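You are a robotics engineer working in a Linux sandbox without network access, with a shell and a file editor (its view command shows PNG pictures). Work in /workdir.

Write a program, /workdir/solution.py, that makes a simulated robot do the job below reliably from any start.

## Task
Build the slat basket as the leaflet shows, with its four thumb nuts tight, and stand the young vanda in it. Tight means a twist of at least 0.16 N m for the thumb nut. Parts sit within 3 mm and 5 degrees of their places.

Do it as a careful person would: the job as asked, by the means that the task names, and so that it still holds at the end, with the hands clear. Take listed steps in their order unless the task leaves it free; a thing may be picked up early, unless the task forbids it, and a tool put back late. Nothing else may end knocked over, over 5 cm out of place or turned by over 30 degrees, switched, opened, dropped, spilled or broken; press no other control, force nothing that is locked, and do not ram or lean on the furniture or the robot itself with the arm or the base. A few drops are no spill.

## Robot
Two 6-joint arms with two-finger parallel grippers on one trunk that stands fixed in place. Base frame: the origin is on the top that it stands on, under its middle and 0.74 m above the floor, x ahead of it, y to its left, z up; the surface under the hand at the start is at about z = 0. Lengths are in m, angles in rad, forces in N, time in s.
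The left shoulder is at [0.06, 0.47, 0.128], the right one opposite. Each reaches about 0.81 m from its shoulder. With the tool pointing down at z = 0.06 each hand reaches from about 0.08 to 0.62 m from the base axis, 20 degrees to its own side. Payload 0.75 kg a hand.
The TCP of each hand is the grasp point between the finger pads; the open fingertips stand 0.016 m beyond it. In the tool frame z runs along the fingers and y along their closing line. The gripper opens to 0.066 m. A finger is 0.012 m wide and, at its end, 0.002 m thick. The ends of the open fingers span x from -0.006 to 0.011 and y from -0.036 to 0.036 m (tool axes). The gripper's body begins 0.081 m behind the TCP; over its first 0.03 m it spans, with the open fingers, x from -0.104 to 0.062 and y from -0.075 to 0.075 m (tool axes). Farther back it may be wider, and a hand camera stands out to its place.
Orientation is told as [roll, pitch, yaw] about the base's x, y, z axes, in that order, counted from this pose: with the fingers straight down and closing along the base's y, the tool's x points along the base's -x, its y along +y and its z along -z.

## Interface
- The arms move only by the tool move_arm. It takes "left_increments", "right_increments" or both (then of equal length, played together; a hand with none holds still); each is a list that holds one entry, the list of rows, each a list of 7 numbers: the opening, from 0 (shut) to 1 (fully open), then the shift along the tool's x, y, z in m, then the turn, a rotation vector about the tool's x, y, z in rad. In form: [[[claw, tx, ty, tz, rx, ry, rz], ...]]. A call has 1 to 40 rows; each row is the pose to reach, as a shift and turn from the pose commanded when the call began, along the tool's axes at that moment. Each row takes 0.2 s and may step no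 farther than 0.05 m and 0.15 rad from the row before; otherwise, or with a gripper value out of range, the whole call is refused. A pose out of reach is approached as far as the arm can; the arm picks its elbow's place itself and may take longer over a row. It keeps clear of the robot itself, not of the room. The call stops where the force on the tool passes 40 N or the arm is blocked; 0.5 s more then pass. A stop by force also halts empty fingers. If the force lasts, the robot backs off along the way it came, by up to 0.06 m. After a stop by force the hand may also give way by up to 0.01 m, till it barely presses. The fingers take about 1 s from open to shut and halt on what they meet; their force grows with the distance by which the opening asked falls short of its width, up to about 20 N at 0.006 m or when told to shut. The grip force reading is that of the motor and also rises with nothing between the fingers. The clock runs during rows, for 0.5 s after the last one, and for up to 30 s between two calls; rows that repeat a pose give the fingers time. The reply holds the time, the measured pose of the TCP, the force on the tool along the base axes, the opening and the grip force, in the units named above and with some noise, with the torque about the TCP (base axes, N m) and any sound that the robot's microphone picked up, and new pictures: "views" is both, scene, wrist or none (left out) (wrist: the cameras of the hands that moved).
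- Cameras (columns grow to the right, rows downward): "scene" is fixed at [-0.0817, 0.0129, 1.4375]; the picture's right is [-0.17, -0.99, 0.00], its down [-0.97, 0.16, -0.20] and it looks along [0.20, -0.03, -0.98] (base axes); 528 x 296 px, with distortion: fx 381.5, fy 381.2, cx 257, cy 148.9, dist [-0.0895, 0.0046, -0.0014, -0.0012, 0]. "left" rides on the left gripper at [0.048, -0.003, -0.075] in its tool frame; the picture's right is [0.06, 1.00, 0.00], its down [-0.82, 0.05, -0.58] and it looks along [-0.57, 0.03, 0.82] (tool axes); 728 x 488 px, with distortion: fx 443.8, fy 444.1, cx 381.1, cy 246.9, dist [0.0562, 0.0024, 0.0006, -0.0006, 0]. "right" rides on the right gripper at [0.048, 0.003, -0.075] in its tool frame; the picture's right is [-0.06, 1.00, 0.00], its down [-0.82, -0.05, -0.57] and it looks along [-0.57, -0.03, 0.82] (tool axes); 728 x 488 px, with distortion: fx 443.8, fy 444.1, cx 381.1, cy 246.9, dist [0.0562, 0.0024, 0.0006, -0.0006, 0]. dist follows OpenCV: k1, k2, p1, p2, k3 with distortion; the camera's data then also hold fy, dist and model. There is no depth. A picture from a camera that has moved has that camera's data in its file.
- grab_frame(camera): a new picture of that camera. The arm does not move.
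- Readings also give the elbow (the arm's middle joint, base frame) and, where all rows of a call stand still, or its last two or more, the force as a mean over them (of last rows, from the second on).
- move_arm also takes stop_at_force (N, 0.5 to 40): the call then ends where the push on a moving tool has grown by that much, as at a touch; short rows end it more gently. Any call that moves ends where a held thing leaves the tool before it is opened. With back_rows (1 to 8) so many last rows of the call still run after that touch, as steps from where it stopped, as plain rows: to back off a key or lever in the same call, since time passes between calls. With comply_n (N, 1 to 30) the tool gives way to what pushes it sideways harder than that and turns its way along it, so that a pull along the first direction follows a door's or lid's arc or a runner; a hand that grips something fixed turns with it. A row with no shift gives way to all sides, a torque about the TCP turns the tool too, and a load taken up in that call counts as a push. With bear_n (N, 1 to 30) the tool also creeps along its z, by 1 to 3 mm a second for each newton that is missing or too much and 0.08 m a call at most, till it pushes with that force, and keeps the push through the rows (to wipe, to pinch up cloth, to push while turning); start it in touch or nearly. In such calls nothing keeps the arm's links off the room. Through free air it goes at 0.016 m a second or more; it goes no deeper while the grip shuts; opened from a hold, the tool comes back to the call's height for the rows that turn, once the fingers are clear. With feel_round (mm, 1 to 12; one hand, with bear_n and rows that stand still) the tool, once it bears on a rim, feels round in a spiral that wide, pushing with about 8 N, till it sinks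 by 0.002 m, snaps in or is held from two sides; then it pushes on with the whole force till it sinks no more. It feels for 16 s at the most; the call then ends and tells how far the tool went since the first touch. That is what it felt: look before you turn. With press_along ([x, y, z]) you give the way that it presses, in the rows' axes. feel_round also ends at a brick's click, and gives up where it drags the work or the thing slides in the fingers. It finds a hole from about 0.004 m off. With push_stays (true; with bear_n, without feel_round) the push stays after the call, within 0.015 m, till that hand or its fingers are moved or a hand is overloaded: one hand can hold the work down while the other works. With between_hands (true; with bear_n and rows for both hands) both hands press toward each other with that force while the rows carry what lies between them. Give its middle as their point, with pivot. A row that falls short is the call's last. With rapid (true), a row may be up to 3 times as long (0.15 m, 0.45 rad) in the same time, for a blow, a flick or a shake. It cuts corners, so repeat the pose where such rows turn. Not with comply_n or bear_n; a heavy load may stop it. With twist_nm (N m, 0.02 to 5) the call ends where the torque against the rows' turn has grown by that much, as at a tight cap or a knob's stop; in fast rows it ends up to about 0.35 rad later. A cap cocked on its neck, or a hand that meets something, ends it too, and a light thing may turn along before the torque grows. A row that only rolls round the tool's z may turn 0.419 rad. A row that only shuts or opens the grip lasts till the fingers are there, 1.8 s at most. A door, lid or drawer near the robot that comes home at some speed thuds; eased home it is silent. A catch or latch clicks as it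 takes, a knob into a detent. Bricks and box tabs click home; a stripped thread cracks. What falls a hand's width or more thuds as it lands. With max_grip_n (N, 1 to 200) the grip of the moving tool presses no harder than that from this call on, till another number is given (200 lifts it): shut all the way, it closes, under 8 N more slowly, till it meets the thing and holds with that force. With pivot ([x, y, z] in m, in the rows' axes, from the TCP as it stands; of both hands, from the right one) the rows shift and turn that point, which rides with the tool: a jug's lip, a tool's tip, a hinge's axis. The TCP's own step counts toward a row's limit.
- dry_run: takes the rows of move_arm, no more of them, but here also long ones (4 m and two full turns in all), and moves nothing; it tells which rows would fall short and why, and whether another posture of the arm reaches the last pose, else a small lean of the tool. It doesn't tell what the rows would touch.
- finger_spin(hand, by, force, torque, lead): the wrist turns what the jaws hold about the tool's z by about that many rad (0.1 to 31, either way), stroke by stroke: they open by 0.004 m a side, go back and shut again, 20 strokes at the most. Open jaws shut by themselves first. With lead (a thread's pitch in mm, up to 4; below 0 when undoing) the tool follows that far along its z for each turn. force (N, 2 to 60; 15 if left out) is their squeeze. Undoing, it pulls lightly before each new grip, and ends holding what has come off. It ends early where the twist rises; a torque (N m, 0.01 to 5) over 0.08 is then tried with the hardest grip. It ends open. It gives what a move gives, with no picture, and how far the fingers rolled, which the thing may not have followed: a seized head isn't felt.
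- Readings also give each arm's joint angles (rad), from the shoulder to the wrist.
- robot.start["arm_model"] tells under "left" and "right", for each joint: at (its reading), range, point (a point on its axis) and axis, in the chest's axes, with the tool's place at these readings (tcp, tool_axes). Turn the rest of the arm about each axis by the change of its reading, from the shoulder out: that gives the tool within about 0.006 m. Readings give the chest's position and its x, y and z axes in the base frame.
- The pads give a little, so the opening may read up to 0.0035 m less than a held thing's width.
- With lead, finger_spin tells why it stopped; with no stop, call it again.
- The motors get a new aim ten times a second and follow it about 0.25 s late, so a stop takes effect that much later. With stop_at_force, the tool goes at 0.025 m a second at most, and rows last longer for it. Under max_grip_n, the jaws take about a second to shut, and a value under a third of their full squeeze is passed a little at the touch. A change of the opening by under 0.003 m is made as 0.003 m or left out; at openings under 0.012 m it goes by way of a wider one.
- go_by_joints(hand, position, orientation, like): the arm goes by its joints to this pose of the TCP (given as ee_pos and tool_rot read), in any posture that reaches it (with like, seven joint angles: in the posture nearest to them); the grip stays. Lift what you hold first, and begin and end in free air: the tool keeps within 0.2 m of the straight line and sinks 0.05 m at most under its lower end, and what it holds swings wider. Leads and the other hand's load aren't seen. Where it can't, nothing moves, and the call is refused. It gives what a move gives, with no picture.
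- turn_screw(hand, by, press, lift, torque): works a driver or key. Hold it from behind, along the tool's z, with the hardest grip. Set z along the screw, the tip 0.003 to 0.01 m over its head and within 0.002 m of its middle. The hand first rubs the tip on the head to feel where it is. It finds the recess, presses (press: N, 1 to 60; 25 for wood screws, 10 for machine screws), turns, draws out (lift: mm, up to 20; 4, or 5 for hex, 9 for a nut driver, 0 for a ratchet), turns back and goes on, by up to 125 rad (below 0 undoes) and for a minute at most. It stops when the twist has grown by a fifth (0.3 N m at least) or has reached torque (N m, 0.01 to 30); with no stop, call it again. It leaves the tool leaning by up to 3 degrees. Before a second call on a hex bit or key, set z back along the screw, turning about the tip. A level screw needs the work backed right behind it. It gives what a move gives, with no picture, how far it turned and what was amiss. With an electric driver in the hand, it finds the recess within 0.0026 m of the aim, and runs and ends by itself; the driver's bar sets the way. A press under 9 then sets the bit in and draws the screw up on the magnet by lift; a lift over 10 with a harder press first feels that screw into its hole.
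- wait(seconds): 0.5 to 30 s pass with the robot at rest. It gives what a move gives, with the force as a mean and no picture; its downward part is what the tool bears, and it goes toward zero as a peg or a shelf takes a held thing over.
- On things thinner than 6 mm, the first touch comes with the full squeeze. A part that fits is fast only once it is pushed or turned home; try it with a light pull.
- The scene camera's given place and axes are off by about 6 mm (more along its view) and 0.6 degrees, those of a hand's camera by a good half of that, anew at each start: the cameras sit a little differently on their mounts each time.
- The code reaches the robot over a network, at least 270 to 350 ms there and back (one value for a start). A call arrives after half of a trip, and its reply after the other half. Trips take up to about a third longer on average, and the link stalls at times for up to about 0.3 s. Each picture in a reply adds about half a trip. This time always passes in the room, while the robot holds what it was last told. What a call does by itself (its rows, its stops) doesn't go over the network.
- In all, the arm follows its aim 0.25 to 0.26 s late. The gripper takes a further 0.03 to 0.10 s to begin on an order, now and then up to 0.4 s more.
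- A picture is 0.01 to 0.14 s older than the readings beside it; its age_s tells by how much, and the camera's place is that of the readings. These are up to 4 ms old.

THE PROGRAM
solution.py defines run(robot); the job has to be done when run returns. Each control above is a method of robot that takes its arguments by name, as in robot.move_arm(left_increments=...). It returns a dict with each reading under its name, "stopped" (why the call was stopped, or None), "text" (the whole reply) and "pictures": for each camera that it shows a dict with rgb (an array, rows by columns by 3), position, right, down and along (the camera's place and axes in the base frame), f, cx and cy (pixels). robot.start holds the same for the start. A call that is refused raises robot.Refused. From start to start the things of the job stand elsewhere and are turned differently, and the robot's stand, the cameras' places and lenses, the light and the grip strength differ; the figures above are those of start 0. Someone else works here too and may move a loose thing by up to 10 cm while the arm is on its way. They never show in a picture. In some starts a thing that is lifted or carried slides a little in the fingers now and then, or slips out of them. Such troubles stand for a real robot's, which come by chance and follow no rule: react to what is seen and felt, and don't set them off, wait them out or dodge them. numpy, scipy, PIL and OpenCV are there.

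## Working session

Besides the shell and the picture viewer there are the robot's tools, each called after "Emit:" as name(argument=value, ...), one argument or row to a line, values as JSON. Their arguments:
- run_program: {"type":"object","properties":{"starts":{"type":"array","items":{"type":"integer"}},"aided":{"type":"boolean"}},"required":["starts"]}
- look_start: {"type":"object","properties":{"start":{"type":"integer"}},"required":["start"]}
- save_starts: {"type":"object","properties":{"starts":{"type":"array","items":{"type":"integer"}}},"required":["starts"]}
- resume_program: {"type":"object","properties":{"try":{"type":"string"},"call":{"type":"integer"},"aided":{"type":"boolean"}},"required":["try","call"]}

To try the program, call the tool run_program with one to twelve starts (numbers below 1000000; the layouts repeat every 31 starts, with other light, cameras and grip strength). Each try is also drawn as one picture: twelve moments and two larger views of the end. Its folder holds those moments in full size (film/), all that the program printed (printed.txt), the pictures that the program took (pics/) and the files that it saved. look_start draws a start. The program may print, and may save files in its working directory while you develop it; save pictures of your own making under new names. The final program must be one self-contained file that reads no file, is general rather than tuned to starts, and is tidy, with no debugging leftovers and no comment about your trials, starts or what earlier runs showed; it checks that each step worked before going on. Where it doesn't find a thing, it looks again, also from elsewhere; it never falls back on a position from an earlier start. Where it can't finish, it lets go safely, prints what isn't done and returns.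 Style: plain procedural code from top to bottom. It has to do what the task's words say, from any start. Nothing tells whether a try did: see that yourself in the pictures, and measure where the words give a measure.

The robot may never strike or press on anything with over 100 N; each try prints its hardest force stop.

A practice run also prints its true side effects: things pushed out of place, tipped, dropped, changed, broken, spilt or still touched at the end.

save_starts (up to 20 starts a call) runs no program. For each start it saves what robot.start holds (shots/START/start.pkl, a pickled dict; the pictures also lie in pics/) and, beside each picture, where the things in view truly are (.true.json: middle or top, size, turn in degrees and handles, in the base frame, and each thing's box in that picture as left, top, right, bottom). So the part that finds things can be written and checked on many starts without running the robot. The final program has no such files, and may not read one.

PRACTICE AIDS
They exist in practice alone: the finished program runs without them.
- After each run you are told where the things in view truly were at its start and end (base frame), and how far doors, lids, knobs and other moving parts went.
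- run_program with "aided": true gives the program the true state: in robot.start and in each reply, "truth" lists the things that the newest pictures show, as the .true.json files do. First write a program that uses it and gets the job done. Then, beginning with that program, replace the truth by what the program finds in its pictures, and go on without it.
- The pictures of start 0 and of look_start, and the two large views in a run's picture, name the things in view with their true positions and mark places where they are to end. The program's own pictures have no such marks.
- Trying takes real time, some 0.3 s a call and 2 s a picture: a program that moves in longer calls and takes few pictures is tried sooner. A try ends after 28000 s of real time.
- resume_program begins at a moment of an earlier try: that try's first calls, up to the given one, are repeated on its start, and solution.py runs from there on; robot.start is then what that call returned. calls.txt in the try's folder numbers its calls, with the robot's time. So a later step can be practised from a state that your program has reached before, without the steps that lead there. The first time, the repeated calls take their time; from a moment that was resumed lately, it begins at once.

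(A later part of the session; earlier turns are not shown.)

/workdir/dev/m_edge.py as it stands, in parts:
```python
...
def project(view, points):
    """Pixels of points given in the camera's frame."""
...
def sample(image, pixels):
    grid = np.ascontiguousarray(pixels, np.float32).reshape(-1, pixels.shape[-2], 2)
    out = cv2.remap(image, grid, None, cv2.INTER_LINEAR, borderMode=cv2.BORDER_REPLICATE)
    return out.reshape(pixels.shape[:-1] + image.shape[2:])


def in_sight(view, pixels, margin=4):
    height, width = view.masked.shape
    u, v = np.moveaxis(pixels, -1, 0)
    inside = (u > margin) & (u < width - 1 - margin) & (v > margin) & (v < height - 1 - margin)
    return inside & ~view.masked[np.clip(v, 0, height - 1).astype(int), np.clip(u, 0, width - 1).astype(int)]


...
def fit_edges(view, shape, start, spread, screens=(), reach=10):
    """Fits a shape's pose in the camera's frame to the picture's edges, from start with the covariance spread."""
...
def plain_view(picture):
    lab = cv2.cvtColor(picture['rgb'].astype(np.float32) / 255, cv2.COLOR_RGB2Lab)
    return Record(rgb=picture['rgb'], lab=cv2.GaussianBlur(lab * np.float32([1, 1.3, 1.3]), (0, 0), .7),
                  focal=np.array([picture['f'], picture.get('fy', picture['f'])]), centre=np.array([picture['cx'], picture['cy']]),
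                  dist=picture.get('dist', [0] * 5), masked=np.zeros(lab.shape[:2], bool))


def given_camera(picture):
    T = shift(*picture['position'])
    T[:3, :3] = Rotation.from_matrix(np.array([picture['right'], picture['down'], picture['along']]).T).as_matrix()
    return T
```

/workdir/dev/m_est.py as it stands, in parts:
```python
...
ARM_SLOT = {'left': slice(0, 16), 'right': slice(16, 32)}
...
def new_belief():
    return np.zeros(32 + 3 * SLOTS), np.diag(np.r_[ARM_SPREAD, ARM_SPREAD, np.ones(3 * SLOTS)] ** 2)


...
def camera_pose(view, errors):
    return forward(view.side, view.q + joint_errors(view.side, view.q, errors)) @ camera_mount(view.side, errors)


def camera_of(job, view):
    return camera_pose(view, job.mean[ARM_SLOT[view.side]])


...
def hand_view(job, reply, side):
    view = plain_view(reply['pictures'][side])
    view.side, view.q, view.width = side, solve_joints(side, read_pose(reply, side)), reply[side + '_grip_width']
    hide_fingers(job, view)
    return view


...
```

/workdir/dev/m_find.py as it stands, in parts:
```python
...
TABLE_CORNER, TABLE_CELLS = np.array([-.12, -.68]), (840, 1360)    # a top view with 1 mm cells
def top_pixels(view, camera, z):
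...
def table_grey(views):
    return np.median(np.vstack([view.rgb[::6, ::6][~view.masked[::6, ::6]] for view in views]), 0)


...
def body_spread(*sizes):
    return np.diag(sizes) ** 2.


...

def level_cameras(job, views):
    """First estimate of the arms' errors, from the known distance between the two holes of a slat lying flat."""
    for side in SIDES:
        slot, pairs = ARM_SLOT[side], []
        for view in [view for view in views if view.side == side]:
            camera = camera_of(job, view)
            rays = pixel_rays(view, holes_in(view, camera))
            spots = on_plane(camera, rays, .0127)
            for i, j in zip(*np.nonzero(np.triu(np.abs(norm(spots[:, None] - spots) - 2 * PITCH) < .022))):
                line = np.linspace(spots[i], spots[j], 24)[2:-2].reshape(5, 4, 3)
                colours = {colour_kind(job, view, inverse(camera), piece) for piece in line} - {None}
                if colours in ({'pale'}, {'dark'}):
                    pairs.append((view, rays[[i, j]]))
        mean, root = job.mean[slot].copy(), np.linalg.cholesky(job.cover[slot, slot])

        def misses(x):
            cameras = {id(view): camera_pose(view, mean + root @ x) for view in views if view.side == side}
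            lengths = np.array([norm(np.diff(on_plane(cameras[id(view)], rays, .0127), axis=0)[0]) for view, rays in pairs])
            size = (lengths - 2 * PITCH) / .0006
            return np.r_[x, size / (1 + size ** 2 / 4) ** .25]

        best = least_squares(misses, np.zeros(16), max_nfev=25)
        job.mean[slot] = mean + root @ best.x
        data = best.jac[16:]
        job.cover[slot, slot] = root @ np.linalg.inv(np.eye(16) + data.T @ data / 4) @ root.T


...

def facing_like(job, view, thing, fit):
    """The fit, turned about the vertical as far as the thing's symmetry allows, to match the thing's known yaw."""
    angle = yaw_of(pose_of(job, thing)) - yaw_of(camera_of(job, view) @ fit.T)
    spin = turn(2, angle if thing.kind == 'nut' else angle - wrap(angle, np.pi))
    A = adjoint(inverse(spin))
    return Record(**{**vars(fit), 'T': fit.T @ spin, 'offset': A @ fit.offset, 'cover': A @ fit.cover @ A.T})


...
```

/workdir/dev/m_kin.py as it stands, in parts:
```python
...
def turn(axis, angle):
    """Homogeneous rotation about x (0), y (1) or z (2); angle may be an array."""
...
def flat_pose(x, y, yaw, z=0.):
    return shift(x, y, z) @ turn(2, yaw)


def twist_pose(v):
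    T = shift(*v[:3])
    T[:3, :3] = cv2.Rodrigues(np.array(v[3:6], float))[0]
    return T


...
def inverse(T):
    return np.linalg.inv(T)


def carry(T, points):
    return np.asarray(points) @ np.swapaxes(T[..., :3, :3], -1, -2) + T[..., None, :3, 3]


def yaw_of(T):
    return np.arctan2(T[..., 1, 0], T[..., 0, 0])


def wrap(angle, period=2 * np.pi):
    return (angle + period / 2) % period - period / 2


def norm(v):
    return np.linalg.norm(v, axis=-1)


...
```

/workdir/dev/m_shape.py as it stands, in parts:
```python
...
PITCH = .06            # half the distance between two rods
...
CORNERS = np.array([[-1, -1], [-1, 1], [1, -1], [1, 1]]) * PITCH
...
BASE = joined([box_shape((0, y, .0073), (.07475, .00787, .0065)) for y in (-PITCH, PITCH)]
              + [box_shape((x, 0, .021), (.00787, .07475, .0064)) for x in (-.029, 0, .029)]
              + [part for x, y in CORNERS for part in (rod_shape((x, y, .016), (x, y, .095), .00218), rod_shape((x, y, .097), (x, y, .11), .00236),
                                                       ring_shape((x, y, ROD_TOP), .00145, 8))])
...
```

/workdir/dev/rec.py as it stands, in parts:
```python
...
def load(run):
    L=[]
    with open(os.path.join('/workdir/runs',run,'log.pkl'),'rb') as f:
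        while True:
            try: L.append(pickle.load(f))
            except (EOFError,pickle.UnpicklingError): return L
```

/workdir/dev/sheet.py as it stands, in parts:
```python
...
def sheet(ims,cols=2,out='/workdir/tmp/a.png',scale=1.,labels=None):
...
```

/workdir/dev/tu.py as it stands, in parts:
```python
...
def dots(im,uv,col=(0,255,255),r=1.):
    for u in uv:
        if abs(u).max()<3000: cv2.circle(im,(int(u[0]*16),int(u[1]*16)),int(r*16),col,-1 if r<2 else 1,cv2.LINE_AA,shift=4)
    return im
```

View /workdir/tmp/a.png

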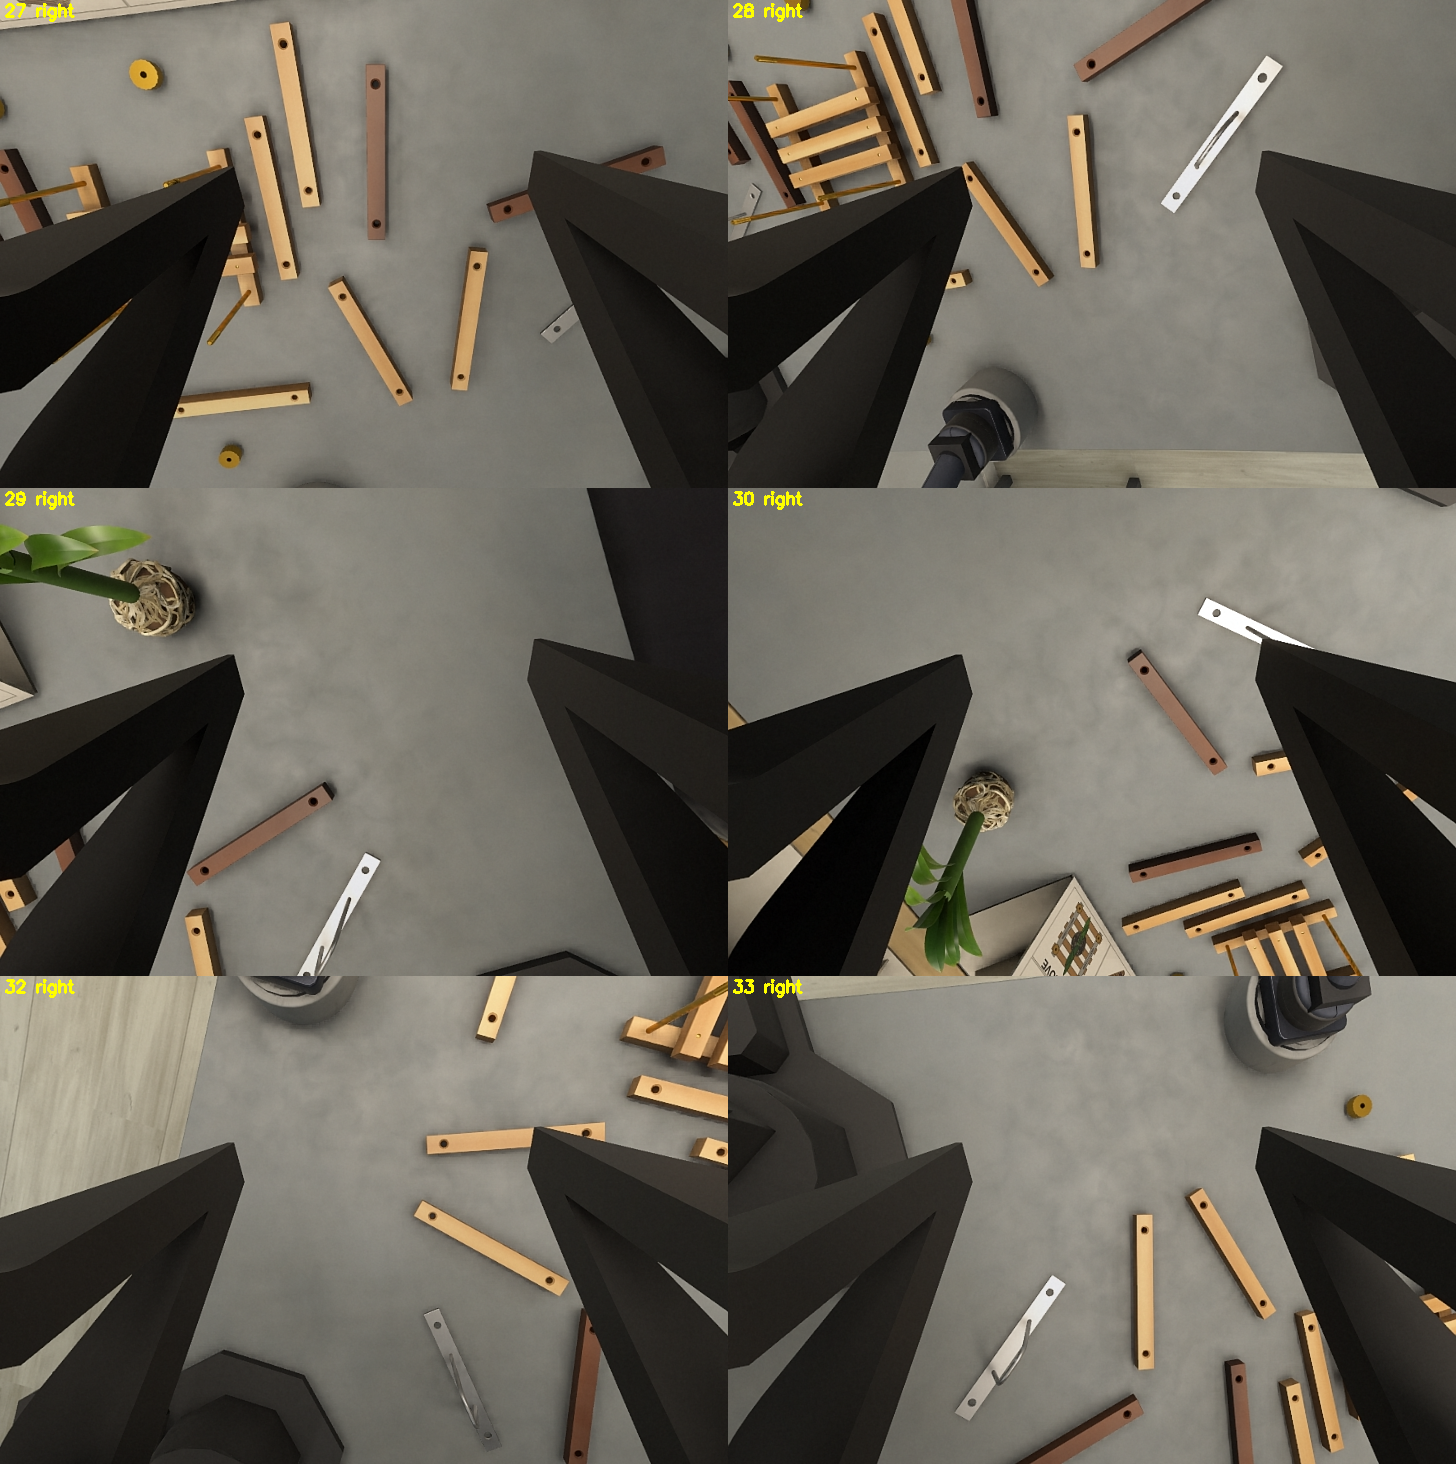

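View /workdir/tmp/b.png

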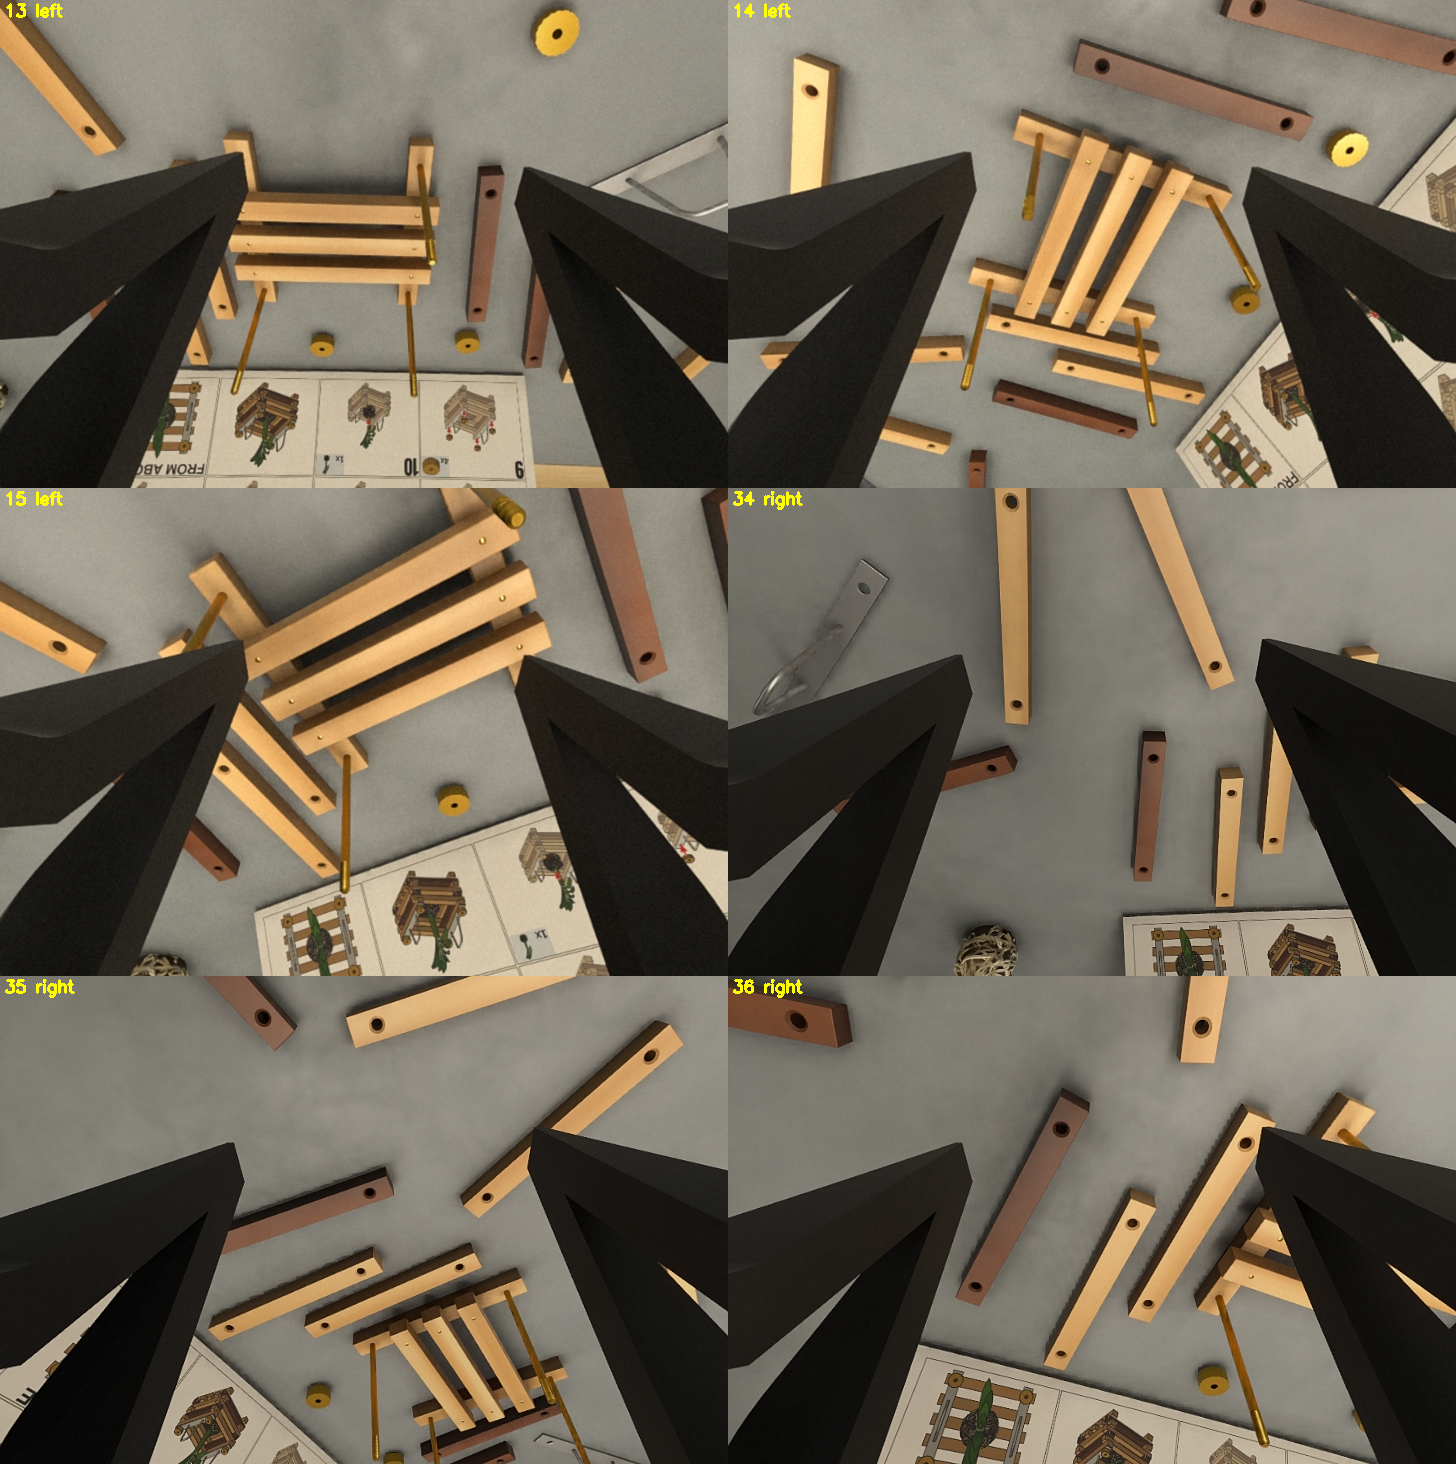

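```bash
cd /workdir; python3 - <<'E'
import re
s=open('dev/m_find.py').read()
a=s.index('def level_cameras'); b=s.index('def facing_like')
new='''def base_guesses(job, view):
    """The likeliest poses of the bare base, by matching its outline in a top view of the picture."""
    pixels = top_pixels(view, camera_of(job, view), .02)[1::3, 1::3]
    red, green, blue = np.moveaxis(sample(view.rgb, pixels) / job.grey[view.side], -1, 0)
    wooden = np.clip((red - blue) / (red + .02) / .15 - 1.3, -1, 1)
    wooden = (np.where(green - blue > .35 * (red - blue), wooden, -1) * in_sight(view, pixels)).astype(np.float32)
    grid = np.dstack([*np.mgrid[-38:39, -38:39] * .003, np.zeros((77, 77))])
    yaws, scores = np.radians(np.arange(-90, 90, 4)), []
    for yaw in yaws:
        x, y = np.abs(np.moveaxis(carry(turn(2, -yaw), grid), -1, 0))[:2]
        wood = ((x < .075) & (np.abs(y - PITCH) < .009)) | ((x < .037) & (y < .075))
        pattern = np.where(wood, 1 + 2. * (x > .04), -.8 * ((x < .088) & (y < .088)))
        scores.append(cv2.filter2D(wooden, -1, pattern.astype(np.float32)))
    scores, guesses = np.array(scores), []
    for _ in range(4):
        k, row, column = np.unravel_index(np.argmax(scores), scores.shape)
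        guesses.append(flat_pose(*(TABLE_CORNER + np.array([row, column]) * .003 + .001), yaws[k]))
        scores[np.abs(wrap(yaws - yaws[k], np.pi)) < .3, max(row - 8, 0):row + 9, max(column - 8, 0):column + 9] = -1e9
    return guesses


def search_fit(view, shape, start, spread, tries, enough=.85):
    """The best of several fits begun at poses scattered round start."""
    best, scatter = None, np.random.default_rng(0).multivariate_normal(np.zeros(6), spread, tries)
    for k in range(tries):
        fit = fit_edges(view, shape, start @ twist_pose(scatter[k] * (k > 0)), spread, reach=16)
        fit = fit and fit_edges(view, shape, fit.T, spread, reach=6)
        if fit and (best is None or fit.support > best.support):
            best = fit
        if best and best.support > enough:
            break
    return best


def find_base(job, view):
    for T in base_guesses(job, view)[:2]:
        fit = search_fit(view, BASE, inverse(camera_of(job, view)) @ T, body_spread(.004, .004, .012, .04, .04, .04), 25)
        if fit and fit.count > 300 and fit.support > .75:
            return fit
    return None


'''
open('dev/m_find.py','w').write(s[:a]+new+s[b:])
s=open('dev/m_est.py').read()
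s=s.replace("""    return camera_pose(view, job.mean[ARM_SLOT[view.side]])
""","""    return view.camera if view.side == 'scene' else camera_pose(view, job.mean[ARM_SLOT[view.side]])
""")
s+='''

def scene_view(picture):
    view = plain_view(picture)
    view.side, view.camera = 'scene', given_camera(picture)
    return view
'''
open('dev/m_est.py','w').write(s)
E
cat > tmp/t3.py <<'E'
import sys; sys.path.insert(0,'dev')
from m_find import *; from tu import *
ims=[]
for s in range(31):
    st=pickle.load(open(f'shots/{s}/start.pkl','rb')); job=Record(grey={})
    v=scene_view(st['pictures']['scene']); px=top_pixels(v,v.camera,0)[200:600:8,300:1060:8]
    job.grey['scene']=np.median(sample(v.rgb,px).reshape(-1,3),0)
    G=base_guesses(job,v); T=G[0]
    rods=carry(T,np.c_[CORNERS,np.zeros(4)])[:,:2]
    d=np.min([norm(rods-SHOULDER[k][:2]) for k in SIDES],0)
    print(s,T[:2,3]*1000,round(np.degrees(yaw_of(T))),'worst rod reach',round(d.max()*1000))
    im=cv2.resize(v.rgb,None,fx=2,fy=2); dots(im,project(v,carry(inverse(v.camera)@T,BASE[0][::6,:3]))*2+.5,r=.6); ims.append(im[120:340,330:630])
sheet(ims,6,'tmp/a.png',labels=[str(k) for k in range(31)],scale=.8)
for s in (0,2,3,4,5,7,8,9,12,13):
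    L=rec.load(f'007_start{s}'); job=Record(things=[],names=0,base=None,grey={}); job.mean,job.cover=new_belief(); out=[]; t0=time.time()
    for side in SIDES:
        V=[hand_view(job,r,side) for n,kw,r in L[1:] if side in r.get('pictures',{})][:9]; job.grey[side]=table_grey(V[:6])
        for k in (0,1,6,7):
            f=find_base(job,V[k]); out.append('-' if f is None else f'{f.count}/{f.support:.2f}')
    print(s,out,round(time.time()-t0))
E
python3 tmp/t3.py
```

```text
0 [355.  23.] 2 worst rod reach 563
1 [349.  26.] 2 worst rod reach 561
2 [355. -13.] -2 worst rod reach 555
3 [340.  89.] 2 worst rod reach 556
4 [295.  83.] -2 worst rod reach 536
5 [355. -76.] -2 worst rod reach 576
6 [292.  92.] -2 worst rod reach 527
7 [328. -64.] 6 worst rod reach 568
8 [343.  26.] 2 worst rod reach 558
9 [346. -70.] 2 worst rod reach 576
10 [358.  23.] 2 worst rod reach 565
11 [352.  -7.] 2 worst rod reach 543
12 [301.  77.] 2 worst rod reach 543
13 [349. 170.] -2 worst rod reach 501
14 [364.  26.] 2 worst rod reach 571
15 [355. -76.] -2 worst rod reach 576
16 [352. -67.] 2 worst rod reach 582
17 [343.  26.] -2 worst rod reach 552
18 [331.  77.] 2 worst rod reach 561
19 [361.  38.] 2 worst rod reach 578
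20 [358.  41.] -2 worst rod reach 573
21 [352.  23.] 2 worst rod reach 561
22 [340.  38.] 2 worst rod reach 565
23 [352.  32.] 2 worst rod reach 568
24 [343. -55.] -2 worst rod reach 581
25 [346.  26.] -2 worst rod reach 554
26 [346. -61.] 2 worst rod reach 582
27 [352.  11.] -2 worst rod reach 546
28 [ 310. -127.] -2 worst rod reach 508
29 [316.  -4.] 2 worst rod reach 518
30 [247.  38.] 2 worst rod reach 514
0 ['768/0.85', '917/0.87', '602/0.92', '1090/0.90', '652/0.83', '1071/0.88', '402/0.86', '1075/0.90'] 6
2 ['663/0.83', '926/0.88', '434/0.84', '1061/0.90', '614/0.83', '832/0.87', '583/0.90', '1087/0.91'] 7
3 ['963/0.85', '873/0.87', '918/0.88', '1104/0.91', '361/0.94', '928/0.88', '-', '1022/0.92'] 5
4 ['1023/0.92', '747/0.88', '927/0.93', '927/0.92', '357/0.80', '476/0.97', '-', '934/0.87'] 6
5 ['455/0.89', '970/0.88', '-', '1042/0.89', '923/0.86', '994/0.87', '834/0.89', '1084/0.90'] 5
7 ['353/0.92', '733/0.87', '-', '1018/0.90', '951/0.88', '972/0.88', '805/0.91', '1097/0.96'] 5
8 ['766/0.87', '780/0.86', '614/0.93', '1093/0.93', '616/0.77', '865/0.84', '483/0.84', '1110/0.89'] 6
9 ['462/0.89', '980/0.89', '-', '1050/0.90', '858/0.85', '885/0.87', '800/0.88', '1101/0.95'] 5
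12 ['989/0.93', '953/0.93', '905/0.93', '915/0.90', '548/0.79', '456/0.94', '-', '824/0.92'] 5
13 ['897/0.87', '1033/0.86', '816/0.91', '807/0.97', '-', '399/0.89', '-', '578/0.89'] 7
```

View /workdir/tmp/a.png

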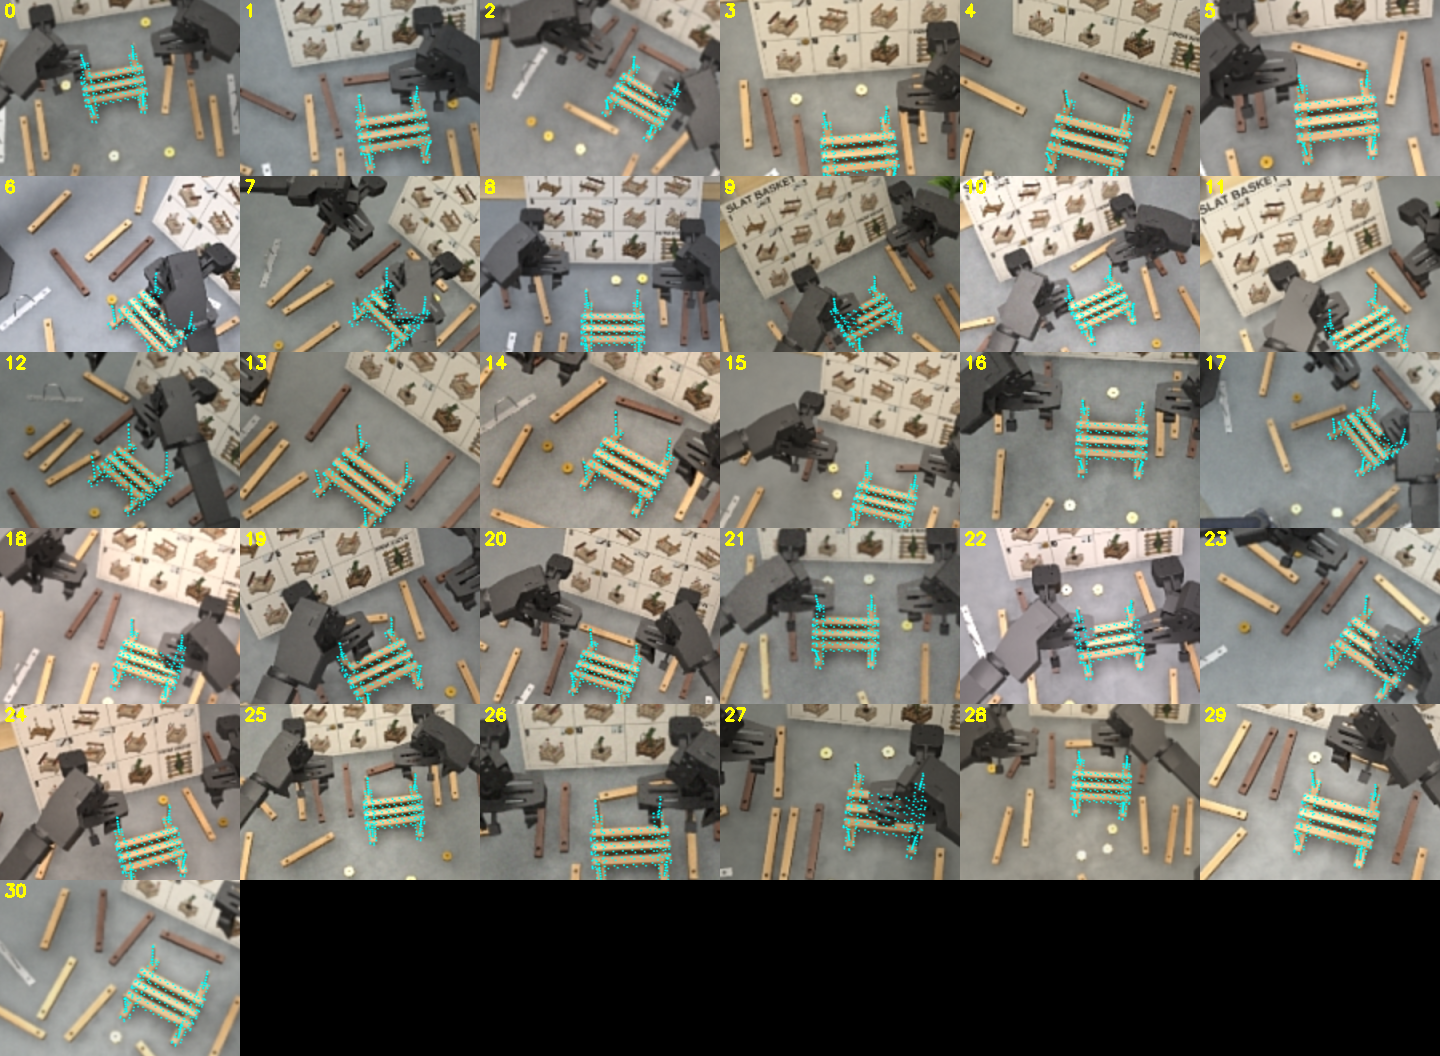

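```bash
cd /workdir; cat > tmp/t4.py <<'E'
import sys; sys.path.insert(0,'dev')
from m_find import *; from tu import *
ims=[]; S=[0,3,6,8,10,13,17,20,22,26,28,30]
for s in S:
    st=pickle.load(open(f'shots/{s}/start.pkl','rb'))
    v=scene_view(st['pictures']['scene'])
    x,y=np.meshgrid(np.arange(1.1,.2,-.003),np.arange(.7,-.7,-.003),indexing='ij')
    px=project(v,carry(inverse(v.camera),np.dstack([x,y,0*x])))
    im=cv2.remap(v.rgb,px.astype(np.float32),None,cv2.INTER_LINEAR)
    for X in (.5,.6): im[int((1.1-X)/.003),::4]=(255,0,0)
    ims.append(im)
sheet(ims,3,'tmp/a.png',labels=[str(k) for k in S],scale=1)
E
python3 tmp/t4.py
```

```text
(no output)
```

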